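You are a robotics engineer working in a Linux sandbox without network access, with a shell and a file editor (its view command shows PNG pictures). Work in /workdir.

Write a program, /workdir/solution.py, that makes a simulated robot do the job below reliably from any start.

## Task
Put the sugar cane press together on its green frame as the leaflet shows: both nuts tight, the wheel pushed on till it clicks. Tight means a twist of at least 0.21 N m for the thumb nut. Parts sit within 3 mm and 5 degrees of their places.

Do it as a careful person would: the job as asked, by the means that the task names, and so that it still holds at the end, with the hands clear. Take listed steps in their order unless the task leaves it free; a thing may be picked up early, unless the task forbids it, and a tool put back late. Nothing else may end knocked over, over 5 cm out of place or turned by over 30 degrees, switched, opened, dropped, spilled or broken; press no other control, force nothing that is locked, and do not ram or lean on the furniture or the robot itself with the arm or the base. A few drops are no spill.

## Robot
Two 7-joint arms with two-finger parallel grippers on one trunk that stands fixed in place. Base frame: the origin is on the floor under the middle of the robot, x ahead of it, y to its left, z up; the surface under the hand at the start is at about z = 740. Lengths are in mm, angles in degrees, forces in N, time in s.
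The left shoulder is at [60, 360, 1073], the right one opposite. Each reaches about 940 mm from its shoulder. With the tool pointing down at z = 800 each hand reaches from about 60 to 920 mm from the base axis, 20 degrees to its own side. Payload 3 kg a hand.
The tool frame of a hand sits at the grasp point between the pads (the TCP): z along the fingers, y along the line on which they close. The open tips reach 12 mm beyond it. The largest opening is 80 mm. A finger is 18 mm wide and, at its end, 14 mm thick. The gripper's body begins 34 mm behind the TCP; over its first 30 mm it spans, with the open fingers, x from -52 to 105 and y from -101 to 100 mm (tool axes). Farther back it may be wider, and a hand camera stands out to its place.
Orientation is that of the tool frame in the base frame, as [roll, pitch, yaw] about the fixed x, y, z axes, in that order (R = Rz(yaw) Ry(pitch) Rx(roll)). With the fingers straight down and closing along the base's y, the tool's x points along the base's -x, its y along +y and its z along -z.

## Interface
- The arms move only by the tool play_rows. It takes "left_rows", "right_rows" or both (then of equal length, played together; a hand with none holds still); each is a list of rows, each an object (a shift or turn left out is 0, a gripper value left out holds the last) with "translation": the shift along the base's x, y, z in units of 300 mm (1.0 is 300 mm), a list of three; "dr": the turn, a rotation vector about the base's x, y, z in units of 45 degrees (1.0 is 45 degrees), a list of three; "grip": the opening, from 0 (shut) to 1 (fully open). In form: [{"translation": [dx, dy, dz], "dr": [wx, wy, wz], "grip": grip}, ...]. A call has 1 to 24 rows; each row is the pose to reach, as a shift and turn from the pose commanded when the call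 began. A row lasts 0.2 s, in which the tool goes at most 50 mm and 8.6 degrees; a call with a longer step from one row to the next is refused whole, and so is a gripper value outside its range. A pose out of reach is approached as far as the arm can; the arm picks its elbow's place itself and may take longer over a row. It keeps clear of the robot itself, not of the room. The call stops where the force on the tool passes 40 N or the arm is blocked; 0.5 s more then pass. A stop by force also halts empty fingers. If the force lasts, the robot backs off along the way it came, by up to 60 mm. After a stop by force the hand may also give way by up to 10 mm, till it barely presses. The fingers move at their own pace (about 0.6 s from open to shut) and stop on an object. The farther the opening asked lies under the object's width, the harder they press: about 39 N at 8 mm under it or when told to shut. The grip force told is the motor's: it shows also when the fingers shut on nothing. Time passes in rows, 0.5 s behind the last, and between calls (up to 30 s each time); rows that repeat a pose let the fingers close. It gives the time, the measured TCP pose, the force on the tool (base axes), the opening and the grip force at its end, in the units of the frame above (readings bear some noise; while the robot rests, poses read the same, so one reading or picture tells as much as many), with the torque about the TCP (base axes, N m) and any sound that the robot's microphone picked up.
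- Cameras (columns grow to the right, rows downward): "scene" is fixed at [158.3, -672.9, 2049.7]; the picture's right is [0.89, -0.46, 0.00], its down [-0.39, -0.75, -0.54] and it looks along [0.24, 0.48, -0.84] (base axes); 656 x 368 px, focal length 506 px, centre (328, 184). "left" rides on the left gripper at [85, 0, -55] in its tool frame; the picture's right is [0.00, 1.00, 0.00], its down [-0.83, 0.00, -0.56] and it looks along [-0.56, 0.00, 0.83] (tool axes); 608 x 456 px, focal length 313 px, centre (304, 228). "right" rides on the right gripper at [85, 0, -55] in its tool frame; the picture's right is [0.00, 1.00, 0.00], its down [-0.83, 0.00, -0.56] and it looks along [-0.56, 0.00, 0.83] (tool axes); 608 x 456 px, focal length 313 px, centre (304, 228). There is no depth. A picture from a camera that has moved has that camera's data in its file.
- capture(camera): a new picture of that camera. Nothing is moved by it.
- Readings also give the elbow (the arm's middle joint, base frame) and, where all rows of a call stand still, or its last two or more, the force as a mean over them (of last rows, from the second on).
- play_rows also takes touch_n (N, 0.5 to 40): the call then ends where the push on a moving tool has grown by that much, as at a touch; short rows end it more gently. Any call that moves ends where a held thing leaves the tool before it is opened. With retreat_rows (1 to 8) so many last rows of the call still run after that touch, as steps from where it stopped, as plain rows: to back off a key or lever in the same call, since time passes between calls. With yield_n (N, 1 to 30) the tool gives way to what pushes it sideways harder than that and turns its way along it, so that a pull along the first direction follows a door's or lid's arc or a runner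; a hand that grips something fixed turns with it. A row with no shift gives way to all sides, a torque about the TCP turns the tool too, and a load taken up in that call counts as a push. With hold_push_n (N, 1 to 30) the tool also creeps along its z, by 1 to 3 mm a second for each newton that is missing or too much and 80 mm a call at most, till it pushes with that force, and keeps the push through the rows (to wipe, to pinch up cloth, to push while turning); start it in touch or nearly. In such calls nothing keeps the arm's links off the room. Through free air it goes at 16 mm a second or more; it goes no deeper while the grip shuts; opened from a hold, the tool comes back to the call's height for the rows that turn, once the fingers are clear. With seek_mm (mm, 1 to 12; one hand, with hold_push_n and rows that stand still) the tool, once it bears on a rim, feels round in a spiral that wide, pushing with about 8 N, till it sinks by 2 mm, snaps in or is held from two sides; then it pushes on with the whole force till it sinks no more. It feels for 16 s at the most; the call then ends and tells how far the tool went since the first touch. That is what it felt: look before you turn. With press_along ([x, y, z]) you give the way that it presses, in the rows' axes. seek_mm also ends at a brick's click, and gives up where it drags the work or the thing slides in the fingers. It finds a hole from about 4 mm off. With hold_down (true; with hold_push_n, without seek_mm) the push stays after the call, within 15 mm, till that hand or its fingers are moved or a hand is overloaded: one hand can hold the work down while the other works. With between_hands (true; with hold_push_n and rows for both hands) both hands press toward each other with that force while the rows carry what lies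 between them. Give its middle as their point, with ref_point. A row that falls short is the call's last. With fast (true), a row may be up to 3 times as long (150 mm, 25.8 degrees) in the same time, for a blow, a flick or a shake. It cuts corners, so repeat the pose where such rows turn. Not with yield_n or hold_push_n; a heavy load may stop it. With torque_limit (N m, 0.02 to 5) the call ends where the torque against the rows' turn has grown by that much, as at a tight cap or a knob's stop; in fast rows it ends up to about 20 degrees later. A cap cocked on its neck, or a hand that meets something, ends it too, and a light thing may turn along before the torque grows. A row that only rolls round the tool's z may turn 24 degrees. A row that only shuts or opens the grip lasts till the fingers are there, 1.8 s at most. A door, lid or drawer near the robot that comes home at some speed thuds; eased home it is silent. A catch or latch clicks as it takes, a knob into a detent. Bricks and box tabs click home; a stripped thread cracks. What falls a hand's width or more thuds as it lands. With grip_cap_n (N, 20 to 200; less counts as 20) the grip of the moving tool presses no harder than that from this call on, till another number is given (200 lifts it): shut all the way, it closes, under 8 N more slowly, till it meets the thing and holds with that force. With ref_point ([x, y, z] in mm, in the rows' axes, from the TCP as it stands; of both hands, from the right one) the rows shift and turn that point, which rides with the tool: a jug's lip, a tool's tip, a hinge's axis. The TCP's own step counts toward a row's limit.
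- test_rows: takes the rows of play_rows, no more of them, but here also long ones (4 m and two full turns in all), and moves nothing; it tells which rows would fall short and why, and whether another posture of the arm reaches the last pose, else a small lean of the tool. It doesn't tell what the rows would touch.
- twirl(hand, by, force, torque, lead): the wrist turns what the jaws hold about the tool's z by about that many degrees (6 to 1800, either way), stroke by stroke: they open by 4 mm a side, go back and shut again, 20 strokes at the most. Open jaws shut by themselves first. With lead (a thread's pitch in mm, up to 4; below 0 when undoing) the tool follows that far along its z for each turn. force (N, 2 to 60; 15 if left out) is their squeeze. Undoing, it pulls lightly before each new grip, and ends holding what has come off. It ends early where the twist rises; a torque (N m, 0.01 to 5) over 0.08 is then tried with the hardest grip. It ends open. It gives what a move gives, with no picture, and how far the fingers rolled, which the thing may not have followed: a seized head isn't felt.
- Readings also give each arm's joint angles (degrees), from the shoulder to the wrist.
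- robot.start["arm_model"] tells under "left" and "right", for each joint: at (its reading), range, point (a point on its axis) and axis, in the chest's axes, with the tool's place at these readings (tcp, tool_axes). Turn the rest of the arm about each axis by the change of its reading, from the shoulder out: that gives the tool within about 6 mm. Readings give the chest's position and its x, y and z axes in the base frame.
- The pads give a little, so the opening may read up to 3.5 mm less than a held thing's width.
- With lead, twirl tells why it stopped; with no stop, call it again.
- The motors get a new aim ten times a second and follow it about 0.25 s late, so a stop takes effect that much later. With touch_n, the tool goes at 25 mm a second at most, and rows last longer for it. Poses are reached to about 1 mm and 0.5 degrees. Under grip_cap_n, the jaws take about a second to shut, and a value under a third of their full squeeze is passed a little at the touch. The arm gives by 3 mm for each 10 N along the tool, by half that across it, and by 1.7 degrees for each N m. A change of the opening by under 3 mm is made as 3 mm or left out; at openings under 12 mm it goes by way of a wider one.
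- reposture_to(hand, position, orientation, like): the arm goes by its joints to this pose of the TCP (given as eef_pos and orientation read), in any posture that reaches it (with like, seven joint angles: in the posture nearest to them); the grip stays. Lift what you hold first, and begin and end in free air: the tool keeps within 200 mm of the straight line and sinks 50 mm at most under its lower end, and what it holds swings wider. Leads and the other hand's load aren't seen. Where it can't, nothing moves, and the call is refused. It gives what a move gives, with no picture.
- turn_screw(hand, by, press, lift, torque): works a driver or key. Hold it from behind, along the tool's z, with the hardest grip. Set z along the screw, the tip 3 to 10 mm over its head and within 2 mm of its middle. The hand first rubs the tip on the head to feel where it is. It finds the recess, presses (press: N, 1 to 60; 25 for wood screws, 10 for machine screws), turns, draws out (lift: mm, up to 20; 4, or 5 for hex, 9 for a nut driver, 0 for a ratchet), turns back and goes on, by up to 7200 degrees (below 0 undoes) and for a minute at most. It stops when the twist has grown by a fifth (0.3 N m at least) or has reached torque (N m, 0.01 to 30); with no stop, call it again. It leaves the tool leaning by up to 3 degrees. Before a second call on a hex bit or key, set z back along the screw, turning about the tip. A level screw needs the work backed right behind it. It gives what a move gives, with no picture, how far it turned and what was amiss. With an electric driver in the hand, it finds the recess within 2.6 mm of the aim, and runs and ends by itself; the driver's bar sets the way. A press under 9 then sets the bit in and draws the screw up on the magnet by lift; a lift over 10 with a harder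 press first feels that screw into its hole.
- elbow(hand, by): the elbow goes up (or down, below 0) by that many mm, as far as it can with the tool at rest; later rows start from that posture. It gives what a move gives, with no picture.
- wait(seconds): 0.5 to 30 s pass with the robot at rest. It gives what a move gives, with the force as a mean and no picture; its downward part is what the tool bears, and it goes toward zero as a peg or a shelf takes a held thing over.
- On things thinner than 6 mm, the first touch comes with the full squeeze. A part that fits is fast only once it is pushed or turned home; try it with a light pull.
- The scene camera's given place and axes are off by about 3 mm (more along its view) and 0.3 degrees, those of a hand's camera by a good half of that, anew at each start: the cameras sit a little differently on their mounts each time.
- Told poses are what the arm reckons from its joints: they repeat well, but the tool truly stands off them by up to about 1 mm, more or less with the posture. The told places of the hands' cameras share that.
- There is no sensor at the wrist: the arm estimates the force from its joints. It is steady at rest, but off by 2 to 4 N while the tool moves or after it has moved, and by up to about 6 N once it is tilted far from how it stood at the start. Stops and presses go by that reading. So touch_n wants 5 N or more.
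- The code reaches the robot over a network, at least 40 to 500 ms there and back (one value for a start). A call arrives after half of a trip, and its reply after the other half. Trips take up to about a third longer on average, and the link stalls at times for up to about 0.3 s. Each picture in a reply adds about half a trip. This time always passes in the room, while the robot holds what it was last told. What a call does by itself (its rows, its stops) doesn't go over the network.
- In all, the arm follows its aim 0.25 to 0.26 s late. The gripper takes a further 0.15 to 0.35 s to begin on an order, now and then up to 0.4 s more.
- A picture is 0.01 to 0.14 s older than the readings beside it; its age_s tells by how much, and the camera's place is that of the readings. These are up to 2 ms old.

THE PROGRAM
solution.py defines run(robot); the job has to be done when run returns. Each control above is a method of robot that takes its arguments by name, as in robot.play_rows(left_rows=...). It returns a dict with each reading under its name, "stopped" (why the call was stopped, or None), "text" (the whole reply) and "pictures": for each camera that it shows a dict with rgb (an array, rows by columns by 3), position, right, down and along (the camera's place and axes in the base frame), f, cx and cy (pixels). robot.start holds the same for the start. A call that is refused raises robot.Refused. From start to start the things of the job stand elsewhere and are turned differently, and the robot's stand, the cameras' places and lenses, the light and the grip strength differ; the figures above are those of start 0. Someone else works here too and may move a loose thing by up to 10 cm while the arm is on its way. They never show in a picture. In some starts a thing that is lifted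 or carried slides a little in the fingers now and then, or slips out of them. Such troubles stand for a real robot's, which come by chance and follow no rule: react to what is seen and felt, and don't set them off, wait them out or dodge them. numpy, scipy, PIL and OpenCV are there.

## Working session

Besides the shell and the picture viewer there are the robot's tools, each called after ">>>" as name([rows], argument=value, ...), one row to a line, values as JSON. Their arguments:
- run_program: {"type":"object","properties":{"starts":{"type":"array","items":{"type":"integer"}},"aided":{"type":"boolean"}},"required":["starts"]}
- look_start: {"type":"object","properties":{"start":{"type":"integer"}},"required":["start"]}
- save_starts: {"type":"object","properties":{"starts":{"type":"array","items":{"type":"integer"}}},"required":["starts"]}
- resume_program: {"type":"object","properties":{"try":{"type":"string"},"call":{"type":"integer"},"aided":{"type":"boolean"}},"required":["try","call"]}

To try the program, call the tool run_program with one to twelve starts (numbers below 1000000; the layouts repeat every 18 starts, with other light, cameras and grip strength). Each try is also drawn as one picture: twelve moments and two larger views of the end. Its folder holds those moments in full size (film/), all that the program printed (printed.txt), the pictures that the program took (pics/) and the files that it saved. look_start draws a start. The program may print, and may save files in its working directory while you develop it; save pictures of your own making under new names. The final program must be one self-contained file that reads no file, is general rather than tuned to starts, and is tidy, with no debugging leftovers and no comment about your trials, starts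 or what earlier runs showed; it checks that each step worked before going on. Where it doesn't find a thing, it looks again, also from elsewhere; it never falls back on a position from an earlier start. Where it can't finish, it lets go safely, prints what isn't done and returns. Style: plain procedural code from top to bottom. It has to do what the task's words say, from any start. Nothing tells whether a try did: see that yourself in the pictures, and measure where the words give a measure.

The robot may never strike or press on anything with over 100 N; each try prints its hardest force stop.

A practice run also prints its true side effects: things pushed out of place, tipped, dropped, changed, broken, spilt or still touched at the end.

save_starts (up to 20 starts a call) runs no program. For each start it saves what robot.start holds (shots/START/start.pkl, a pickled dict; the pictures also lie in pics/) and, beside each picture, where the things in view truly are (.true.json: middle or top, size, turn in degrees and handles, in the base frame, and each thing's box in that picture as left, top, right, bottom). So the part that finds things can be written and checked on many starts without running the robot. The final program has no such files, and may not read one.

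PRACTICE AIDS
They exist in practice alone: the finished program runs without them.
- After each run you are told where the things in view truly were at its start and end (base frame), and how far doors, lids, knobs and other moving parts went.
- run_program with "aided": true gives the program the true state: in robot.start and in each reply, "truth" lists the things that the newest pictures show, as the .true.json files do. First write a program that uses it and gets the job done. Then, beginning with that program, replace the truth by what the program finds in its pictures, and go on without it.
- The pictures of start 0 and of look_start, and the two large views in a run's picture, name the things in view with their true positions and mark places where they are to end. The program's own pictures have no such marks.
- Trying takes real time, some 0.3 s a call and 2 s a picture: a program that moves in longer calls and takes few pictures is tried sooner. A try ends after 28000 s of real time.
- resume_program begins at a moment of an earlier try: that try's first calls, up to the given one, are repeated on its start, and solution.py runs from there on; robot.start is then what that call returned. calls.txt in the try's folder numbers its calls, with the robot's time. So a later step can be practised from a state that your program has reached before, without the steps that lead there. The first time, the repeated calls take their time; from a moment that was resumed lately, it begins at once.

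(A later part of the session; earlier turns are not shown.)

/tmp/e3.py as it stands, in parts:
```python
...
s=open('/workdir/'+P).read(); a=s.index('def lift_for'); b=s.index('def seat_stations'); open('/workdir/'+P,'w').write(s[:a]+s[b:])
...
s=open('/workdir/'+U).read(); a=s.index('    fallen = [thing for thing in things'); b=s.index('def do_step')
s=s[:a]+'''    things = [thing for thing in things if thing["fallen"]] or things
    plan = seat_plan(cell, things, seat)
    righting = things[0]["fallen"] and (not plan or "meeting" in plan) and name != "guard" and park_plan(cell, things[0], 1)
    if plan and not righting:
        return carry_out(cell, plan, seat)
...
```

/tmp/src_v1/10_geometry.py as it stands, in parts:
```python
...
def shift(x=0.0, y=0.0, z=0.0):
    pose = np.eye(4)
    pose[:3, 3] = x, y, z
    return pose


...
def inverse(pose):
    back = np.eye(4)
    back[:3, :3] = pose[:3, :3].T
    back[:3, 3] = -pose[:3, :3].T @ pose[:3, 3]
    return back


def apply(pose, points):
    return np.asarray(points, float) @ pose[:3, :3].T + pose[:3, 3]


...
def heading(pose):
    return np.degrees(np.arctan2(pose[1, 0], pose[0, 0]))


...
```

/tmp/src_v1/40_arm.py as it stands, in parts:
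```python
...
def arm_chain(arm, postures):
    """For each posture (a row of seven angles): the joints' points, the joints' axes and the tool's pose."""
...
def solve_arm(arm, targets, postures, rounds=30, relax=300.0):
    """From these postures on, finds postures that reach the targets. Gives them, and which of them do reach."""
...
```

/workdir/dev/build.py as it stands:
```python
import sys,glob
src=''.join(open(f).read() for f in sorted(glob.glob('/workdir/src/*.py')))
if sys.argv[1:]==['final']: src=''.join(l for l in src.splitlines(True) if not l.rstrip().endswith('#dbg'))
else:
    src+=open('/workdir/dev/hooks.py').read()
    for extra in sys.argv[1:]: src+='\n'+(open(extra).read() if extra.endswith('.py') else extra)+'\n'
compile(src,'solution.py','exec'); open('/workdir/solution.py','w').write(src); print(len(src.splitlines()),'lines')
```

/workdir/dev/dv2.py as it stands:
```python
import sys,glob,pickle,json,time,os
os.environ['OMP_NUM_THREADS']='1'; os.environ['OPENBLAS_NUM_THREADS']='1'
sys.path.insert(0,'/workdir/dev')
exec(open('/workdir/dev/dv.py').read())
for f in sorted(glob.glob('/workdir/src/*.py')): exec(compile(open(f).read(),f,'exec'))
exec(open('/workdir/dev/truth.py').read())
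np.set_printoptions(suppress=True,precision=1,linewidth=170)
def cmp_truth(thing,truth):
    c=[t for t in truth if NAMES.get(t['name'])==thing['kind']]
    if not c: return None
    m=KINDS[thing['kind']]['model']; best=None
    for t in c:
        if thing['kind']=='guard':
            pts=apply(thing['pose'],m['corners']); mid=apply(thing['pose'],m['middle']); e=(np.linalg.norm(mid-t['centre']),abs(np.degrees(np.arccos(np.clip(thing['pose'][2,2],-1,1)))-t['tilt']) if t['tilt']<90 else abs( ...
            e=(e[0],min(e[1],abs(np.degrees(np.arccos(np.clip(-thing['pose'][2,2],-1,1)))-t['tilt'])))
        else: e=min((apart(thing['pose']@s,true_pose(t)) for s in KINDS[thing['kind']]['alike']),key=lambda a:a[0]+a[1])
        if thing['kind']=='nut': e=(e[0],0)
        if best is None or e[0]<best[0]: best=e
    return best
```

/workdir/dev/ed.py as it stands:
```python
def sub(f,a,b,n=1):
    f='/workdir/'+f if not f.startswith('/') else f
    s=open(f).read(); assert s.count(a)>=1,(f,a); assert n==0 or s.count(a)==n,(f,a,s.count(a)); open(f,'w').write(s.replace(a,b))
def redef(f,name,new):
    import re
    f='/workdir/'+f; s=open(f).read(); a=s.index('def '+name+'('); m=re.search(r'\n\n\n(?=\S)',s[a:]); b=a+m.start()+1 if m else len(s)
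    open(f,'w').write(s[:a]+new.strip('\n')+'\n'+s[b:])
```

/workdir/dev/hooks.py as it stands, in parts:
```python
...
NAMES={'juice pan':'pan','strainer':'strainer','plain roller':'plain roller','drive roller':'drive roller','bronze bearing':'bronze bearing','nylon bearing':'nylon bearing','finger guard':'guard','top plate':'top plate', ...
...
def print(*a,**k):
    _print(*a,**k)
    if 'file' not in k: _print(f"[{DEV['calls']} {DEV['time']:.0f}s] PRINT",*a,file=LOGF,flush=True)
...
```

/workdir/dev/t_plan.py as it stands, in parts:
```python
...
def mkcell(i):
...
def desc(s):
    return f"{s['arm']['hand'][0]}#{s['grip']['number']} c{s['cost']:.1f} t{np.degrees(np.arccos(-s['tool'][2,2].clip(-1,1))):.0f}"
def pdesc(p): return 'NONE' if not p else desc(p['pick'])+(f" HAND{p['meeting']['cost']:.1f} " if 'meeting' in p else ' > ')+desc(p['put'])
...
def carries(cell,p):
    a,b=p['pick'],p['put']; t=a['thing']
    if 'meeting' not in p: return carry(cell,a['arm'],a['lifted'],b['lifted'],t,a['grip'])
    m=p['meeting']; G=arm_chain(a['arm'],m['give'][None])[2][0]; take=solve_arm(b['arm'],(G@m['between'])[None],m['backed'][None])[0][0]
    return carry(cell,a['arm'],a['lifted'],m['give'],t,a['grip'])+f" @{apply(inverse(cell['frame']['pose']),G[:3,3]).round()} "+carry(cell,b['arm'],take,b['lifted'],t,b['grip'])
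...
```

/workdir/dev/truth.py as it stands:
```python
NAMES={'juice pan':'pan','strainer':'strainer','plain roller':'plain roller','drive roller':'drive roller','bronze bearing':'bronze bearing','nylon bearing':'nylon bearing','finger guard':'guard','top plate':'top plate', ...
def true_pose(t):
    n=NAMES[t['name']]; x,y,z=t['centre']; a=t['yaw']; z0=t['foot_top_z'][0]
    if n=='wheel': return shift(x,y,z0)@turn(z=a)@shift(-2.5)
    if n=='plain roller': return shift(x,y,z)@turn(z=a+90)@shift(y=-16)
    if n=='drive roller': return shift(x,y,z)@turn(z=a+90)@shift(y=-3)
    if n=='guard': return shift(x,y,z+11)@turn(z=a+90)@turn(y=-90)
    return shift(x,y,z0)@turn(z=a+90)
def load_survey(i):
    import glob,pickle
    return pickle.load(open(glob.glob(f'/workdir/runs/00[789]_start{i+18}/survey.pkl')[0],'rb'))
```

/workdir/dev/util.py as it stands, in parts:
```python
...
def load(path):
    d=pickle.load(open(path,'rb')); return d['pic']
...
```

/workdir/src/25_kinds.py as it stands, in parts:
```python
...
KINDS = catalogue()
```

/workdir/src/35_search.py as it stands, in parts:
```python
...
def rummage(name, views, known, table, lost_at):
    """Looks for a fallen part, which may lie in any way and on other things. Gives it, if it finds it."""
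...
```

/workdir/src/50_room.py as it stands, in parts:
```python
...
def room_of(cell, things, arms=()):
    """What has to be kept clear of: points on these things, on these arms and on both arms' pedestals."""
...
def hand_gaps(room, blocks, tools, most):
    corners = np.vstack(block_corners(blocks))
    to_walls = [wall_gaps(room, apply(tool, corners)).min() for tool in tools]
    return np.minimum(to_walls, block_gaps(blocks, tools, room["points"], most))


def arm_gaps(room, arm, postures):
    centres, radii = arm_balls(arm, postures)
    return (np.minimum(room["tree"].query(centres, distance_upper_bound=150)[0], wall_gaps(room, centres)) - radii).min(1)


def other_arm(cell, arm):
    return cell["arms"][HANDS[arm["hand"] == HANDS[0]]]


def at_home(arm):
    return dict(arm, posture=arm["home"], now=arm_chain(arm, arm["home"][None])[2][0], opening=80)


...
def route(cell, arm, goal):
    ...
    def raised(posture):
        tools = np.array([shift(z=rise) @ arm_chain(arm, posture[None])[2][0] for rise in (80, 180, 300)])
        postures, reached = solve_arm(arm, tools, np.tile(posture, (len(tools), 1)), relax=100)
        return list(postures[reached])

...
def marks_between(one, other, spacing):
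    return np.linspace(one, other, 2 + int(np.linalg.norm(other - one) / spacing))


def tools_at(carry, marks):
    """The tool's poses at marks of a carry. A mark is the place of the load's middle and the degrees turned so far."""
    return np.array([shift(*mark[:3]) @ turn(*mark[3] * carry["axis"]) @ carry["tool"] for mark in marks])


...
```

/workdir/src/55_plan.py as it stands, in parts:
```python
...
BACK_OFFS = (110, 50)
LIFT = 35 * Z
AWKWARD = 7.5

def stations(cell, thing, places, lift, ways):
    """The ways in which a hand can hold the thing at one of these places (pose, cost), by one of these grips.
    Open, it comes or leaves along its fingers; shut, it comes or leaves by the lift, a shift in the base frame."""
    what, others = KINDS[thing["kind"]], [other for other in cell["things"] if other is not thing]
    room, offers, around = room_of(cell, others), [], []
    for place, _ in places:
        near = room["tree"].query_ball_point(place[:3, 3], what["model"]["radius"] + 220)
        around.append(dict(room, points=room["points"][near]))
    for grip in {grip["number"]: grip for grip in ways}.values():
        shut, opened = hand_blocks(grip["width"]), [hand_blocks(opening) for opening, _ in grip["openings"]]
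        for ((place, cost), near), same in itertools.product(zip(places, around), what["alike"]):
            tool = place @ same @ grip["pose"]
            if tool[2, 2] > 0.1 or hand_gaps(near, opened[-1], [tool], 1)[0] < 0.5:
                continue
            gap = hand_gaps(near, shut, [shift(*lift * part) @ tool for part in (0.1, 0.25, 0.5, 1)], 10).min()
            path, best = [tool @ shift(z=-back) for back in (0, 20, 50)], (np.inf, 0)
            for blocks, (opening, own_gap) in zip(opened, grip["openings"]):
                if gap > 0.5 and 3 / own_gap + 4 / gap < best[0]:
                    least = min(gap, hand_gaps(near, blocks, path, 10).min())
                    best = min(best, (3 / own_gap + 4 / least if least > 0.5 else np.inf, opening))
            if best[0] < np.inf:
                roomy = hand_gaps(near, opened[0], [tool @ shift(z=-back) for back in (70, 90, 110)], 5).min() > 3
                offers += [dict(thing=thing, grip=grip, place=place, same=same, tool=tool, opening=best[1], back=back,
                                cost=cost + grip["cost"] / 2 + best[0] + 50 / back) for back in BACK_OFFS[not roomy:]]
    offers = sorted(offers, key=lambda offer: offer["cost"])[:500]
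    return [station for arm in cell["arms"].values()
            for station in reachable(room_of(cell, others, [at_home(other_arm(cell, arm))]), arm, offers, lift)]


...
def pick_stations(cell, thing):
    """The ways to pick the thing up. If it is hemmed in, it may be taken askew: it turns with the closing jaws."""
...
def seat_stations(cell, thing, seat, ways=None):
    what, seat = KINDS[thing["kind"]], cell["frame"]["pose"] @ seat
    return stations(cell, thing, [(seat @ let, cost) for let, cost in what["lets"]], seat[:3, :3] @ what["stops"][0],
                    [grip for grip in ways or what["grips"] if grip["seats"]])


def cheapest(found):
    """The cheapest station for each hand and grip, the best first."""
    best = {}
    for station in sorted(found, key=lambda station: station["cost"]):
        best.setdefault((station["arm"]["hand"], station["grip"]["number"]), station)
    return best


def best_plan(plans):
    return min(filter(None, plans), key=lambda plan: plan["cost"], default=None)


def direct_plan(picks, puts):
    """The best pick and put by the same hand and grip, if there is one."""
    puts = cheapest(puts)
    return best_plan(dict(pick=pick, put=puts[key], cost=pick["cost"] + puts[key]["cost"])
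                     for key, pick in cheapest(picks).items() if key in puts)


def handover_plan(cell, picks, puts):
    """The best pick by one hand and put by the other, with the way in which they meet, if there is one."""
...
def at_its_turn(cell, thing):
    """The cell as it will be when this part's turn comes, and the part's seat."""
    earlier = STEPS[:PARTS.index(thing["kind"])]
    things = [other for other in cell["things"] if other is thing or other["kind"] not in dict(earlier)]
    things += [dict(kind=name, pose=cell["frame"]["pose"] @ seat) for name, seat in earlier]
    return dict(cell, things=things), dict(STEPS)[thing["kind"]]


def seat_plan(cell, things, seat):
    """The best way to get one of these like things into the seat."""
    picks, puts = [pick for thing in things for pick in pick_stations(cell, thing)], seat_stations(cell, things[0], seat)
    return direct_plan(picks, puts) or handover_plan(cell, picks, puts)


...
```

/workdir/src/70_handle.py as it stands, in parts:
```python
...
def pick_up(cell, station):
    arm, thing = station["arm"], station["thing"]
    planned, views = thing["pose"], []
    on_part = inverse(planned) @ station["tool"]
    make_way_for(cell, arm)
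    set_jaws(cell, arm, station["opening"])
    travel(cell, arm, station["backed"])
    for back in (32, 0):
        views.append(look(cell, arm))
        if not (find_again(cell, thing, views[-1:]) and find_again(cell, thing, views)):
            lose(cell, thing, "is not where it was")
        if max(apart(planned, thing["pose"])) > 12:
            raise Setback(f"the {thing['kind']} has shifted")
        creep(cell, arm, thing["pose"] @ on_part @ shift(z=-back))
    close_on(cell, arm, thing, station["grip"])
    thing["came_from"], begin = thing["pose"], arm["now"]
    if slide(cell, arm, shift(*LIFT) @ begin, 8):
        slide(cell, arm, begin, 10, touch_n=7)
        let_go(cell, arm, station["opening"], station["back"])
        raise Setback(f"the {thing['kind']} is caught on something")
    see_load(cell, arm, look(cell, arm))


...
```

```bash
cd /workdir && cat > dev/t_low.py <<'EOF'
exec(open('/workdir/dev/t_plan.py').read().split("if __name__")[0])
i=int(sys.argv[1]); name=sys.argv[2]
cell=mkcell(i); thing=[t for t in cell['things'] if t['kind']==name][0]
later,seat=at_its_turn(cell,thing)
p=seat_plan(later,[thing],seat); print(pdesc(p), apply(inverse(cell['frame']['pose']),thing['pose'][:3,3]), thing['pose'][:3,3])
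print(p['pick']['lifted'],p['put']['lifted'])
_pa=postures_along; cnt=[0]
def postures_along(room,arm,goal,carry,legs):
    r=_pa(room,arm,goal,carry,legs); cnt[0]+=1
    if cnt[0]<4 or r:
        marks = np.vstack([legs[0, 0], *(marks_between(one * (1, 1, 1, 2), other * (1, 1, 1, 2), 90)[1:] / (1, 1, 1, 2) for one, other in legs if np.linalg.norm(other - one) > 6)])
        tools = tools_at(carry, marks)
        gone = np.cumsum(np.r_[0, np.linalg.norm(np.diff(marks, axis=0) * (1, 1, 1, 6), axis=1)])
        seeds = arm["posture"] + gone[:, None] / max(gone[-1], 1) * (goal - arm["posture"])
        postures, reached = solve_arm(arm, tools, seeds, 15, 0)
        print(cnt[0],bool(r),reached.astype(int),arm_gaps(room,arm,postures).round()); 
        if cnt[0]==1 or r: print(np.c_[marks,postures])
    return r
print(carries(later,p),cnt)
EOF
python dev/t_low.py 13 "pan" & python dev/t_low.py 15 "top plate" > /tmp/o1; wait; cat /tmp/o1; python dev/t_low.py 5 "top plate" & python dev/t_low.py 14 "strainer" > /tmp/o1; wait; cat /tmp/o1
```

```text
r#15 c5.7 t30 > r#15 c6.7 t30 [-75.6 206.3  -0.2] [438.6 246.1 741.1]
[ 93.3  44.6 -32.4 110.8 -18.5  21.2  89.6] [ 84.1  29.3  -9.4 132.8 111.9 -26.5 -39.8]
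1 False [1 1 1 1 1 0 1] [142. 150. 140. 133. 150. 174. 170.]
[[438.5 246.2 791.    0.   93.3  44.6 -32.4 110.8 -18.5  21.2  89.6]
 [438.5 246.2 801.6   0.   95.5  44.  -34.4 111.5 -15.4  21.6  87. ]
 [378.5 198.  801.6   0.  119.4  46.4 -49.6 126.3  12.8  16.3  71.2]
 [318.4 149.8 801.6   0.  141.2  53.4 -58.7 136.   45.3  19.2  52.7]
 [318.4 149.8 819.1   2.1 144.5  53.9 -62.2 137.   50.1  20.8  46.3]
 [348.4  94.8 819.1   2.1  82.4  34.   -3.3 121.  122.2 -30.  -48.7]
 [378.4  39.8 819.1   2.1  84.1  29.3  -9.4 132.8 111.9 -26.5 -39.8]]
2 False [1 1 1 1 1 0 1] [142. 150. 139. 132. 150. 174. 170.]
3 False [1 1 1 1 1 1] [142. 166. 158. 152. 152. 170.]
NOWAY [278]
r#7 c5.7 t0 > r#7 c2.1 t0 [-204.4 -388.3   -1.3] [ 311.8 -400.2  738.7]
[  27.4   19.1  -50.2  156.6 -125.6  -18.4 -168.2] [ 26.3  12.   11.6 119.9  -3.4  48.5 -50.3]
1 False [1 1 0 0 1 1 1 1 1 1 1 1 1 1] [ 52.  44.  83. 148. 158. 172. 190.  64.  55. 211. 205. 202. 199. 197.]
[[ 311.7 -400.3  787.7    0.    27.4   19.1  -50.2  156.6 -125.6  -18.4 -168.2]
 [ 311.7 -400.3  818.     0.    43.3   17.2  -64.3  155.  -136.6  -23.3 -155. ]
 [ 363.7 -360.3  818.    26.3   53.7   28.1  -66.1  148.  -124.8  -30.  -128.1]
 [ 415.6 -320.4  818.    52.5    0.2    2.     5.9  163.6   -0.5   14.2 -206. ]
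 [ 467.5 -280.4  818.    78.8    4.     8.5    6.4  153.3   -3.1   18.  -182. ]
 [ 519.5 -240.5  817.9  105.1    8.2   15.1    5.8  142.2   -4.2   22.6 -151.3]
 [ 571.4 -200.5  817.9  131.4   12.8   22.     4.2  130.1   -3.8   27.9 -122.6]
 [ 623.4 -160.6  817.9  157.6   16.9   29.5    2.6  116.7   -2.7   33.9  -95.1]
 [ 675.3 -120.6  817.9  183.9   20.5   37.9    0.9  101.3   -1.1   41.   -68.2]
 [ 675.3 -120.6  886.2  183.9   20.8   31.     0.6  101.4   -0.6   47.7  -68.5]
 [ 675.3 -120.6  954.6  183.9   19.9   25.4    1.6   99.3   -1.    55.4  -68.2]
 [ 622.   -83.9  954.6  183.9   21.7   19.9    4.9  108.    -2.3   52.3  -62.5]
 [ 568.6  -47.3  954.6  183.9   23.8   15.4    8.2  114.8   -3.    50.1  -56.5]
 [ 515.3  -10.6  954.6  183.9   26.3   12.    11.6  119.9   -3.4   48.5  -50.3]]
2 False [1 1 0 0 1 1 1 1 1 1 1 1 1] [ 52.  44.  82. 148. 158. 173. 191.  66. 200. 191. 194. 195. 197.]
3 False [1 1 1 0 1 1 1 1 1 1 1 1] [ 52.  48.  99. 155. 172. 188. 194. 162. 136. 158. 180. 197.]
NOWAY [670]
r#2 c5.6 t0 > r#2 c2.1 t0 [-199.3 -302.9   -0.6] [ 313.2 -413.7  740.1]
[  26.9   20.   -52.5  156.2 -124.2  -19.5 -161.6] [ 20.2   3.1   8.6 131.5  -0.6  45.6 -60.7]
1 False [1 1 1 0 0 1 1 1 1 1 1 1] [142. 138. 174. 226.  90. 210. 210. 239. 221. 245. 264. 280.]
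[[ 313.2 -413.8  789.1    0.    26.9   20.   -52.5  156.2 -124.2  -19.5 -161.6]
 [ 313.2 -413.8  799.3    0.    32.    19.5  -57.1  155.6 -128.1  -21.3 -157. ]
 [ 331.4 -385.3  799.2   34.8   50.4   29.4  -69.2  156.5 -111.9  -29.9 -130. ]
 [ 349.6 -356.8  799.2   69.5   12.4   -0.8  -12.2  171.    -1.3    6.  -192.5]
 [ 367.8 -328.4  799.1  104.3   15.8    1.6   -9.4  171.     1.6    7.2 -154.4]
 [ 386.  -299.9  799.1  139.    17.5    3.8   -6.3  167.3    2.2    9.  -115.5]
 [ 404.2 -271.4  799.   173.8   17.9    6.2   -3.   163.1    1.7   10.9  -76.5]
 [ 404.2 -271.4  877.4  173.8   19.9  -11.2   -6.1  164.    -2.6   27.3  -73.5]
 [ 404.2 -271.4  955.8  173.8   16.8  -24.5   -2.5  160.9   -1.5   43.7  -74.2]
 [ 440.9 -218.1  955.8  173.8   18.4  -14.9    2.1  152.2    0.8   42.9  -70. ]
 [ 477.6 -164.7  955.8  173.8   19.5   -5.8    5.6  142.4    0.9   43.5  -65.4]
 [ 514.2 -111.4  955.8  173.8   20.2    3.1    8.6  131.5   -0.6   45.6  -60.7]]
2 False [1 1 0 1 1 1 1 1 1 1 1 1] [142. 132. 152. 230. 230. 230. 230. 247. 238. 252. 269. 280.]
3 False [1 1 0 1 1 1 1 1 1 1 1 1] [142. 138. 161.  91. 210. 210. 210. 238. 228. 244. 266. 280.]
OLD n2 L893 hi631 max382 27s [614]
l#7 c3.4 t0 > l#7 c4.8 t18 [-101.2  377.9   -0.3] [362.9 469.3 741.3]
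[ -4.4   3.7 -13.4 168.8   6.9   7.6 -21.7] [ 28.1  -0.6  12.1 161.4 -64.9  12.5  13.2]
1 False [1 1 0 1 1 1 1 1 1] [206. 196.  45.  51.  68.  81.  55.  71. 235.]
[[ 362.9  469.3  794.3    0.    -4.4    3.7  -13.4  168.8    6.9    7.6  -21.7]
 [ 362.9  469.3  784.5    0.    -6.3    6.5  -10.1  168.2   12.2    5.5  -25.5]
 [ 353.3  402.3  788.6   23.6   17.1    5.2  -34.9  171.   -41.3   -2.3    3.6]
 [ 343.7  335.4  792.8   47.2    6.8    5.5  -17.5  165.3 -101.4    0.5   47.7]
 [ 334.1  268.4  796.9   70.7   11.1    4.1   -5.4  164.1 -113.7    4.1   52.5]
 [ 324.5  201.4  801.1   94.3   17.8    4.     2.9  162.4 -116.     7.1   45.9]
 [ 324.5  201.4  839.8   94.3   15.7   -7.9    2.9  170.7  -87.1    5.2   15. ]
 [ 324.5  146.4  839.8   94.3   22.8   -4.8    7.8  166.9  -74.4    8.7   13.7]
 [ 324.5   91.4  839.8   94.3   28.1   -0.6   12.1  161.4  -64.9   12.5   13.2]]
2 False [1 1 0 1 1 1 0 1 1] [206. 196.  51.  60.  83.  90.  58.  61. 235.]
3 False [1 1 0 1 1 1 0 1 1] [206. 196.  29.  95.  71.  67.  57.  64. 235.]
284 True [1 1 1 1 1 1 1 1 1 1 1] [206. 291. 376. 376. 376. 376. 376. 376. 333. 279. 235.]
[[362.9 469.3 794.3   0.   -4.4   3.7 -13.4 168.8   6.9   7.6 -21.7]
 [362.9 469.3 879.4   0.    1.9 -19.4 -26.6 169.5 -17.7  29.1  -4.8]
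 [362.9 469.3 964.5   0.   -4.4 -34.5 -17.3 165.6 -13.   48.4  -7.2]
 [355.2 393.7 964.5   0.   -1.  -39.6  -6.5 169.7  -5.4  49.7   0.5]
 [347.5 318.1 964.5   0.    5.5 -41.1   3.3 170.8   2.9  50.3   9.1]
 [339.8 242.6 964.5   0.   12.  -38.4  12.4 168.7  10.2  49.5  18.2]
 [332.1 167.  964.5   0.   19.5 -31.9  17.5 163.8  12.4  47.6  29. ]
 [324.5  91.4 964.5   0.   24.3 -23.3  22.2 156.6  12.1  45.7  39.4]
 [324.5  91.4 922.9  31.4  29.2 -17.4  19.6 160.1  -1.2  35.1  21.2]
 [324.5  91.4 881.4  62.9  31.2 -10.5  16.1 163.3 -22.5  22.4   8.9]
 [324.5  91.4 839.8  94.3  28.1  -0.6  12.1 161.4 -64.9  12.5  13.2]]
n11 L680 hi582 max206 14s [284]
```

```bash
cd /workdir && cat > dev/t_st.py <<'EOF'
exec(open('/workdir/dev/t_plan.py').read().split("if __name__")[0])
i=int(sys.argv[1]); name=sys.argv[2]
cell=mkcell(i); thing=[t for t in cell['things'] if t['kind']==name][0]
later,seat=at_its_turn(cell,thing)
F=cell['frame']['pose']; print('frame',F[:3,3],heading(F))
for t in later['things']: print(t['kind'],apply(inverse(F),t['pose'][:3,3]).round(),round(heading(inverse(F)@t['pose'])),end='; ')
print()
for tag,S in (('pick',pick_stations(later,thing)),('put',seat_stations(later,thing,seat))):
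    print(tag,[desc(s)+f" q{s['lifted'][[3,4,5]].round()}" for s in list(cheapest(S).values())[:14]])
EOF
python dev/t_st.py 13 pan & python dev/t_st.py 15 "top plate" > /tmp/o1; wait; cat /tmp/o1
```

```text
frame [514.4  39.9 741.4] 0.05447113210261142
frame [-0.  0.  0.] 0; leaflet [296.  67.  -0.] -5; guard [ 245. -311.   22.] 34; wheel [ -17. -373.   -0.] -41; top plate [-206. -366.   -1.] 0; pan [-76. 206.  -0.] -2; strainer [-80. 411.   0.] 137; plain roller [ 50. 244.  36.] 2; drive roller [128. 247.  36.] 2; rest [ 89. 246.  -0.] 2; stand [ 191. -345.    0.] 34; nut [118. -57.  -0.] 15; nut [ 37. 131.   0.] 15; bronze bearing [-174.   25.   -0.] 113; bronze bearing [  79. -118.   -0.] 132; nylon bearing [ -10. -230.   -0.] 43; nylon bearing [-87. 109.   0.] 39; 
pick ['l#12 c2.7 t0 q[150.  -3.  15.]', 'l#3 c2.9 t15 q[162. -47.  22.]', 'l#17 c2.9 t0 q[149. -19.  16.]', 'r#7 c2.9 t0 q[ 94. -17.  42.]', 'l#4 c3.1 t30 q[156. -50.  39.]', 'l#18 c3.1 t15 q[152.   8.  30.]', 'l#8 c3.2 t15 q[162.  72.  14.]', 'l#23 c3.2 t15 q[156.   4.  29.]', 'l#1 c3.2 t15 q[162.  73.  14.]', 'r#6 c3.3 t15 q[106. -10.  20.]', 'l#11 c3.3 t15 q[152.   3.  30.]', 'r#8 c3.3 t15 q[ 78. -19.  66.]', 'l#2 c3.3 t0 q[168. -12.   6.]', 'r#12 c3.4 t0 q[102. -19.  39.]']
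put ['l#15 c5.8 t30 q[148.  58.   5.]', 'r#15 c6.7 t30 q[133. 112. -26.]']
frame [515.1 -11.3 738.6] 0.1546317982076508
frame [-0.  0.  0.] 0; leaflet [308.  87.   1.] 4; wheel [ -47. -334.   -1.] -97; top plate [-204. -388.   -1.] 4; stand [  86. -333.   -1.] 180; rest [ 40. 315.   1.] 165; nut [-215.   39.   -0.] 15; nut [-109.  119.    0.] 0; pan [-36.   0.  11.] 0; strainer [-36.   0.  15.] 0; plain roller [ 0. -0. 84.] 0; bronze bearing [ 0. 63. 86.] 0; bronze bearing [  0. -63.  86.] 0; drive roller [ -0.  -0. 135.] 0; nylon bearing [ -0.  63. 134.] 0; nylon bearing [  0. -63. 134.] 0; guard [-43.  -0. 111.] 0; 
pick ['l#6 c5.3 t15 q[ 69. -15.  37.]', 'l#1 c5.3 t15 q[ 69. -15.  37.]', 'r#7 c5.7 t0 q[ 157. -126.  -18.]', 'r#2 c5.7 t0 q[ 157. -126.  -18.]', 'l#8 c5.9 t15 q[ 68. -36.  41.]', 'l#3 c5.9 t15 q[ 68. -36.  41.]', 'l#2 c5.9 t0 q[36. -6. 69.]', 'l#7 c5.9 t0 q[36. -6. 69.]']
put ['r#2 c2.1 t0 q[120.  -3.  49.]', 'r#7 c2.1 t0 q[120.  -3.  49.]', 'l#2 c2.2 t0 q[117.  -4.  49.]', 'l#7 c2.2 t0 q[117.  -4.  49.]', 'r#1 c3.0 t15 q[127.  17.  37.]', 'r#6 c3.0 t15 q[127.  17.  37.]', 'r#3 c3.1 t15 q[111. -17.  64.]', 'r#8 c3.1 t15 q[111. -17.  64.]', 'l#1 c3.1 t15 q[125.  17.  37.]', 'l#6 c3.1 t15 q[125.  17.  37.]', 'l#3 c3.1 t15 q[108. -16.  65.]', 'l#8 c3.1 t15 q[108. -16.  65.]']
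```

```bash
cd /workdir && python - <<'EOF'
exec(open('dev/ed.py').read())
f='src/55_plan.py'
sub(f,'LIFT = 35 * Z','LIFT = [35 * Z]')
sub(f,'def stations(cell, thing, places, lift, ways):','def stations(cell, thing, places, stops, ways):')
sub(f,'shut, it comes or leaves by the lift, a shift in the base frame."""','shut, it comes or leaves by the stops, which are shifts in the base frame."""')
sub(f,'''    room, offers, around = room_of(cell, others), [], []
''','''    room, offers, around = room_of(cell, others), [], []
    lifts = [shift(*lift) for leg in zip(stops, [*stops[1:], 0.1 * stops[-1]]) for lift in marks_between(*leg, 30)]
''')
sub(f,'gap = hand_gaps(near, shut, [shift(*lift * part) @ tool for part in (0.1, 0.25, 0.5, 1)], 10).min()','gap = hand_gaps(near, shut, lifts @ tool, 10).min()')
sub(f,'[at_home(other_arm(cell, arm))]), arm, offers, lift)]','[at_home(other_arm(cell, arm))]), arm, offers, stops[0])]')
sub(f,'seat[:3, :3] @ what["stops"][0],','what["stops"] @ seat[:3, :3].T,')
redef(f,'direct_plan','''
def direct_plan(picks, puts):
    """The best pick and put by the same hand and grip, if there is one."""
    puts = cheapest(puts)
    pairs = [(pick, puts[key]) for key, pick in cheapest(picks).items() if key in puts]
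    return best_plan(dict(pick=pick, put=put, cost=pick["cost"] + put["cost"] + np.abs(pick["lifted"] - put["lifted"])[2:6].sum() / 150)
                     for pick, put in pairs)
''')
sub('src/70_handle.py','shift(*LIFT) @ begin','shift(*LIFT[0]) @ begin')
sub('src/50_room.py','tools = np.array([shift(z=rise) @ arm_chain(arm, posture[None])[2][0] for rise in (80, 180, 300)])',
 'tools = np.array([shift(*rise) for rise in (80 * Z, 180 * Z, 300 * Z, 180 * Z + 150 * X)]) @ arm_chain(arm, posture[None])[2][0]')
EOF
grep -n "LIFT" src/*.py | cut -c1-150
(python dev/t_plan.py 13 14 0 > /tmp/p0.txt 2>&1 &) ; python dev/t_plan.py 15 5 10 > /tmp/p1.txt 2>&1; sleep 5; cat /tmp/p0.txt /tmp/p1.txt
```

```text
src/55_plan.py:6:LIFT = [35 * Z]
src/55_plan.py:58:    found = stations(cell, thing, [(thing["pose"], 0)], LIFT, what["grips"] + what["spare"] * thing["fallen"])
src/55_plan.py:60:        found += stations(cell, thing, [(thing["pose"] @ skew, cost) for skew, cost in what["skews"]], LIFT, what["grips"])
src/55_plan.py:165:        onward = [s for s in stations(later, thing, places, LIFT, later_ways) if (s["arm"]["hand"], s["grip"]["number"]) in puts]
src/55_plan.py:166:        onward = onward or [dict(s, cost=s["cost"] + 6) for s in stations(later, thing, places, LIFT, ways)]
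src/55_plan.py:169:        plan = direct_plan(picks, stations(cell, thing, places, LIFT, ways))
src/55_plan.py:204:        puts = stations(cell, thing, places + [(thing["came_from"], 10 * thing["fallen"])], LIFT, ways)
src/70_handle.py:70:    if slide(cell, arm, shift(*LIFT[0]) @ begin, 8):
13 37+65s PARK0 nut r#13 c4.1 t15 > r#13 c7.9 t15 n5 L211 hi0 max35 1s | PARK0 nut l#5 c3.2 t0 > l#5 c8.0 t0 n7 L454 hi0 max45 1s | guard r#94 c2.7 t5 HAND4.7 l#2 c3.9 t0 n4 L224 hi0 max89 0s @[ 120. -320.  130.] n8 L475 hi170 max143 1s
14 31+70s PARK0 nut l#13 c3.5 t15 > l#13 c9.2 t15 n6 L311 hi0 max65 1s | strain l#7 c3.4 t0 > l#7 c4.8 t18 n11 L680 hi582 max206 13s
0 27+59s PARK0 guard l#95 c4.5 t15 > l#95 c15.2 t15 OLD n3 L805 hi673 max214 4s | guard l#94 c2.6 t0 HAND5.3 r#7 c4.1 t0 n8 L396 hi0 max79 0s @[-160.  320.  130.] n6 L423 hi105 max143 1s
15 45+63s guard r#79 c2.8 t15 HAND5.2 l#32 c4.4 t90 OLD n3 L689 hi574 max247 1s @[ 120. -210.  130.] OLD n3 L977 hi956 max433 6s
5 42+58s PARK0 bronze r#59 c2.3 t0 > r#59 c5.3 t0 n3 L49 hi0 max35 0s | guard r#73 c2.3 t1 HAND7.7 l#32 c4.6 t90 n8 L411 hi82 max178 0s @[ 120. -210.  270.] n15 L411 hi411 max178 1s
10 37+60s PARK0 nut l#6 c3.6 t15 > l#6 c9.4 t15 n7 L661 hi538 max205 2s | guard r#94 c2.7 t2 HAND5.0 l#2 c3.9 t0 n5 L229 hi0 max91 0s @[ 120. -320.  130.] n8 L475 hi170 max143 1s
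```

```bash
cd /workdir && ls runs/020_*/r*.pkl runs/019_*/r*.pkl; cat > dev/t_rum.py <<'EOF'
exec(open('/workdir/dev/dv2.py').read())
def LOGOFFER(spot,offers): pass
def load_r(f):
    d=pickle.load(open(f,'rb'))
    for v in d['views']: v['tone']=cv2.GaussianBlur((255 * (v["rgb"] / 255) ** 0.7).astype(np.float32), (0, 0), 0.6)
    return d
if __name__=='__main__':
  for f in sys.argv[1:]:
    d=load_r(f); t0=time.time(); r=rummage(d['name'],d['views'],d['known'],d['table'],d['lost_at'])
    tr=[(np.round(t['centre']).tolist(),t['tilt']) for t in d['truth'] if NAMES.get(t['name'])==d['name']]
    print(f[5:],d['name'],len(d['views']),[(apply(t['pose'],KINDS[d['name']]['model']['middle']).round(),t['pose'][2,:3],round(t['merit'],2)) for t in r],'true',tr,f'{time.time()-t0:.0f}s',flush=True)
EOF
(python dev/t_rum.py runs/020_*/r*.pkl runs/019_*/r*.pkl > /tmp/r0.txt 2>&1 &); python dev/build.py
```

```text
runs/019_start40/r037.pkl
runs/019_start40/r376.pkl
runs/020_start37/r055.pkl
runs/020_start38/r061.pkl
runs/020_start38/r227.pkl
runs/020_start39/r082.pkl
runs/020_start41/r068.pkl
1887 lines
```

>>> run_program(starts=[41,51,49,50], aided=true)

```text
start 41: the program ran to its end; ended at 230 s after 116 calls; force stops 0; side effects: none; picture: runs/021_start41/film.png
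truly, at the start (base frame, mm): juice pan middle [420.0, 91.0, 755.0], turned 80.0 degrees; strainer middle [393.0, 272.0, 758.0], turned -120.0 degrees; plain roller middle [551.0, 170.0, 776.0], turned -85.0 degrees; drive roller middle [630.0, 164.0, 776.0], turned -85.0 degrees; bronze bearing middle [634.0, -302.0, 764.0], turned -149.0 degrees; nylon bearing middle [329.0, -67.0, 755.0], turned -133.0 degrees; bronze bearing middle [547.0, -282.0, 764.0], turned 90.0 degrees; nylon bearing middle [349.0, -174.0, 755.0], turned 92.0 degrees; finger guard middle [789.0, -504.0, 753.0], turned 73.0 degrees; top plate middle [315.0, -411.0, 754.0], turned -96.0 degrees; thumb nut middle [312.0, -9.0, 748.0], turned -50.0 degrees; thumb nut middle [319.0, -293.0, 748.0], turned 3.0 degrees; hand wheel middle [473.0, -451.0, 772.0], turned -48.0 degrees; leaflet middle [813.0, -44.0, 873.0], turned -96.0 degrees; roller rest middle [591.0, 158.0, 759.0], turned -85.0 degrees; guard stand middle [647.0, -453.0, 754.0], turned -79.0 degrees
truly, at the end (base frame, mm): juice pan middle [481.0, -110.0, 767.0], turned 90.0 degrees; strainer middle [479.0, -109.0, 774.0], turned -90.0 degrees; plain roller middle [515.0, -94.0, 825.0], turned -180.0 degrees; drive roller middle [630.0, 164.0, 776.0], turned -143.0 degrees; bronze bearing middle [634.0, -302.0, 764.0], turned -149.0 degrees; nylon bearing middle [329.0, -67.0, 755.0], turned -133.0 degrees; bronze bearing middle [522.0, -289.0, 764.0], turned 135.0 degrees; nylon bearing middle [349.0, -174.0, 755.0], turned 92.0 degrees; finger guard middle [789.0, -504.0, 753.0], turned 73.0 degrees; top plate middle [315.0, -411.0, 754.0], turned -96.0 degrees; thumb nut middle [312.0, -9.0, 748.0], turned -50.0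 degrees; thumb nut middle [319.0, -293.0, 748.0], turned 3.0 degrees; hand wheel middle [473.0, -451.0, 772.0], turned -48.0 degrees; roller rest middle [591.0, 158.0, 759.0], turned -85.0 degrees; leaflet middle [813.0, -44.0, 873.0], turned -96.0 degrees; guard stand middle [647.0, -453.0, 754.0], turned -79.0 degrees
Traceback (most recent call last):
  File "solution.py", line 1884, in run
    try: _run(Spy(robot))
         ~~~~^^^^^^^^^^^^
  File "solution.py", line 1798, in run
    while steps and do_step(cell, *steps[0]):
                    ~~~~~~~^^^^^^^^^^^^^^^^^
  File "solution.py", line 1776, in do_step
    try_step(cell, name, seat, attempt)
    ~~~~~~~~^^^^^^^^^^^^^^^^^^^^^^^^^^^
  File "solution.py", line 1761, in try_step
    plan = seat_plan(cell, things, seat)
  File "solution.py", line 1205, in seat_plan
    picks, puts = [pick for thing in things for pick in pick_stations(cell, thing)], seat_stations(cell, things[0], seat)
                                                        ~~~~~~~~~~~~~^^^^^^^^^^^^^
  File "solution.py", line 1078, in pick_stations
    found = stations(cell, thing, [(thing["pose"], 0)], LIFT, what["grips"] + what["spare"] * thing["fallen"])
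                                                                              ~~~~~~~~~~~~~~^~~~~~~~~~~~~~~~~
TypeError: can't multiply sequence by non-int of type 'numpy.bool'

start 51: the program ran to its end; ended at 1027 s after 505 calls; force stops 0; side effects: cp guard is still touched; cp guard was dropped, not set down; picture: runs/021_start51/film.png
truly, at the start (base frame, mm): juice pan middle [372.0, 213.0, 755.0], turned -79.0 degrees; strainer middle [367.0, 472.0, 758.0], turned -80.0 degrees; plain roller middle [521.0, 329.0, 776.0], turned -105.0 degrees; drive roller middle [592.0, 295.0, 776.0], turned -105.0 degrees; bronze bearing middle [294.0, -83.0, 764.0], turned -91.0 degrees; nylon bearing middle [652.0, -170.0, 755.0], turned 170.0 degrees; bronze bearing middle [806.0, -297.0, 764.0], turned 107.0 degrees; nylon bearing middle [388.0, -150.0, 755.0], turned -135.0 degrees; finger guard middle [521.0, -155.0, 753.0], turned -95.0 degrees; top plate middle [311.0, -397.0, 754.0], turned -86.0 degrees; thumb nut middle [300.0, 28.0, 748.0], turned 118.0 degrees; thumb nut middle [406.0, 108.0, 748.0], turned -123.0 degrees; hand wheel middle [467.0, -345.0, 772.0], turned -97.0 degrees; guard stand middle [600.0, -340.0, 754.0], turned -90.0 degrees
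truly, at the end (base frame, mm): juice pan middle [480.0, -9.0, 767.0], turned -90.0 degrees; strainer middle [478.0, -11.0, 774.0], turned -90.0 degrees; plain roller middle [515.0, 7.0, 825.0], turned -180.0 degrees; drive roller middle [515.0, -6.0, 877.0], turned 180.0 degrees; bronze bearing middle [515.0, -73.0, 851.0], turned -90.0 degrees; nylon bearing middle [515.0, 53.0, 890.0], turned 90.0 degrees; bronze bearing middle [515.0, 53.0, 851.0], turned 91.0 degrees; nylon bearing middle [515.0, -74.0, 890.0], turned -90.0 degrees; finger guard middle [445.0, 4.0, 946.0], turned 90.0 degrees; top plate middle [311.0, -397.0, 754.0], turned -86.0 degrees; thumb nut middle [300.0, 28.0, 748.0], turned 118.0 degrees; thumb nut middle [406.0, 108.0, 748.0], turned -123.0 degrees; hand wheel middle [467.0, -345.0, 772.0], turned -97.0 degrees; leaflet middle [820.0, 78.0, 873.0], turned -86.0 degrees; guard stand middle [600.0, -340.0, 754.0], turned -90.0 degrees
Setback: the guard is out of the fingers.
Setback: the guard did not go in.
Setback: the guard did not go in.
Setback: the guard is out of the fingers.
Setback: the guard did not go in.
Setback: the guard did not go in.
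Setback: the guard is out of the fingers.
Setback: the guard did not go in.
Setback: the guard is out of the fingers.
Setback: the guard did not go in.
Setback: there is no place to put the guard down.
Setback: there is no place to put the guard down.
Not done: guard, top plate, nut, nut, wheel.

start 49: the program ran to its end; ended at 486 s after 264 calls; force stops 0; side effects: none; picture: runs/021_start49/film.png
truly, at the start (base frame, mm): juice pan middle [438.0, 248.0, 755.0], turned -92.0 degrees; strainer middle [435.0, 450.0, 758.0], turned -133.0 degrees; plain roller middle [565.0, 301.0, 776.0], turned -88.0 degrees; drive roller middle [643.0, 291.0, 776.0], turned -88.0 degrees; bronze bearing middle [340.0, 64.0, 764.0], turned -158.0 degrees; nylon bearing middle [427.0, 149.0, 755.0], turned 128.0 degrees; bronze bearing middle [595.0, -78.0, 764.0], turned 43.0 degrees; nylon bearing middle [506.0, -190.0, 755.0], turned -47.0 degrees; finger guard middle [759.0, -272.0, 755.0], turned -13.0 degrees; top plate middle [309.0, -328.0, 754.0], turned 90.0 degrees; thumb nut middle [552.0, 171.0, 748.0], turned 100.0 degrees; thumb nut middle [633.0, -17.0, 748.0], turned 10.0 degrees; hand wheel middle [501.0, -336.0, 772.0], turned -41.0 degrees; roller rest middle [604.0, 286.0, 759.0], turned -88.0 degrees; leaflet middle [810.0, 108.0, 873.0], turned -95.0 degrees
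truly, at the end (base frame, mm): juice pan middle [479.0, 41.0, 767.0], turned -90.0 degrees; strainer middle [480.0, 41.0, 774.0], turned 91.0 degrees; plain roller middle [515.0, 57.0, 825.0], turned -180.0 degrees; drive roller middle [515.0, 44.0, 877.0], turned 180.0 degrees; bronze bearing middle [515.0, 103.0, 851.0], turned -90.0 degrees; nylon bearing middle [505.0, 565.0, 755.0], turned -90.0 degrees; bronze bearing middle [515.0, -23.0, 851.0], turned 90.0 degrees; nylon bearing middle [506.0, -190.0, 755.0], turned -47.0 degrees; finger guard middle [759.0, -272.0, 755.0], turned -13.0 degrees; top plate middle [309.0, -328.0, 754.0], turned 90.0 degrees; thumb nut middle [579.0, 489.0, 748.0], turned 129.0 degrees; thumb nut middle [415.0, -139.0, 748.0], turned 25.0 degrees; hand wheel middle [501.0, -336.0, 772.0], turned -41.0 degrees; leaflet middle [810.0, 108.0, 873.0], turned -95.0 degrees; roller rest middle [604.0, 286.0, 759.0], turned -88.0 degrees; guard stand middle [708.0, -305.0, 754.0], turned -56.0 degrees
Traceback (most recent call last):
  File "solution.py", line 1884, in run
    try: _run(Spy(robot))
         ~~~~^^^^^^^^^^^^
  File "solution.py", line 1798, in run
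    while steps and do_step(cell, *steps[0]):
                    ~~~~~~~^^^^^^^^^^^^^^^^^
  File "solution.py", line 1776, in do_step
    try_step(cell, name, seat, attempt)
    ~~~~~~~~^^^^^^^^^^^^^^^^^^^^^^^^^^^
  File "solution.py", line 1761, in try_step
    plan = seat_plan(cell, things, seat)
  File "solution.py", line 1205, in seat_plan
    picks, puts = [pick for thing in things for pick in pick_stations(cell, thing)], seat_stations(cell, things[0], seat)
                                                        ~~~~~~~~~~~~~^^^^^^^^^^^^^
  File "solution.py", line 1078, in pick_stations
    found = stations(cell, thing, [(thing["pose"], 0)], LIFT, what["grips"] + what["spare"] * thing["fallen"])
                                                                              ~~~~~~~~~~~~~~^~~~~~~~~~~~~~~~~
TypeError: can't multiply sequence by non-int of type 'numpy.bool'

start 50: the program ran to its end; ended at 747 s after 419 calls; force stops 0; side effects: none; picture: runs/021_start50/film.png
truly, at the start (base frame, mm): juice pan middle [332.0, 286.0, 755.0], turned 29.0 degrees; strainer middle [364.0, 468.0, 758.0], turned 3.0 degrees; plain roller middle [491.0, 409.0, 776.0], turned -90.0 degrees; drive roller middle [569.0, 396.0, 776.0], turned -90.0 degrees; bronze bearing middle [651.0, -220.0, 764.0], turned -99.0 degrees; nylon bearing middle [261.0, 118.0, 755.0], turned -100.0 degrees; bronze bearing middle [610.0, 90.0, 764.0], turned 69.0 degrees; nylon bearing middle [373.0, -55.0, 755.0], turned -95.0 degrees; finger guard middle [543.0, -231.0, 801.0], turned -86.0 degrees; top plate middle [255.0, -249.0, 754.0], turned -93.0 degrees; thumb nut middle [241.0, 31.0, 748.0], turned -66.0 degrees; thumb nut middle [601.0, 159.0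, 748.0], turned -89.0 degrees; hand wheel middle [420.0, -209.0, 772.0], turned -66.0 degrees; roller rest middle [530.0, 393.0, 759.0], turned -90.0 degrees; guard stand middle [557.0, -231.0, 754.0], turned -86.0 degrees; leaflet middle [778.0, 146.0, 873.0], turned -85.0 degrees
truly, at the end (base frame, mm): juice pan middle [429.0, 90.0, 767.0], turned 90.0 degrees; strainer middle [430.0, 90.0, 774.0], turned -89.0 degrees; plain roller middle [465.0, 107.0, 825.0], turned -180.0 degrees; drive roller middle [465.0, 92.0, 877.0], turned 180.0 degrees; bronze bearing middle [465.0, 27.0, 851.0], turned -90.0 degrees; nylon bearing middle [465.0, 27.0, 890.0], turned -90.0 degrees; bronze bearing middle [465.0, 153.0, 851.0], turned -90.0 degrees; nylon bearing middle [465.0, 153.0, 890.0], turned 90.0 degrees; finger guard middle [411.0, 91.0, 852.0], turned -90.0 degrees; top plate middle [465.0, 90.0, 919.0], turned -90.0 degrees; thumb nut middle [241.0, 31.0, 748.0], turned -66.0 degrees; thumb nut middle [679.0, 436.0, 748.0], turned -89.0 degrees; hand wheel middle [420.0, -209.0, 772.0], turned -66.0 degrees; leaflet middle [778.0, 146.0, 873.0], turned -85.0 degrees; roller rest middle [530.0, 393.0, 759.0], turned -90.0 degrees; guard stand middle [554.0, -231.0, 754.0], turned -86.0 degrees
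Setback: the guard did not go in.
Setback: the guard did not go in.
Setback: the guard did not go in.
Setback: the guard is out of the fingers.
Traceback (most recent call last):
  File "solution.py", line 1884, in run
    try: _run(Spy(robot))
         ~~~~^^^^^^^^^^^^
  File "solution.py", line 1798, in run
    while steps and do_step(cell, *steps[0]):
                    ~~~~~~~^^^^^^^^^^^^^^^^^
  File "solution.py", line 1776, in do_step
    try_step(cell, name, seat, attempt)
    ~~~~~~~~^^^^^^^^^^^^^^^^^^^^^^^^^^^
  File "solution.py", line 1761, in try_step
    plan = seat_plan(cell, things, seat)
  File "solution.py", line 1205, in seat_plan
    picks, puts = [pick for thing in things for pick in pick_stations(cell, thing)], seat_stations(cell, things[0], seat)
                                                        ~~~~~~~~~~~~~^^^^^^^^^^^^^
  File "solution.py", line 1078, in pick_stations
    found = stations(cell, thing, [(thing["pose"], 0)], LIFT, what["grips"] + what["spare"] * thing["fallen"])
                                                                              ~~~~~~~~~~~~~~^~~~~~~~~~~~~~~~~
TypeError: can't multiply sequence by non-int of type 'numpy.bool'
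```

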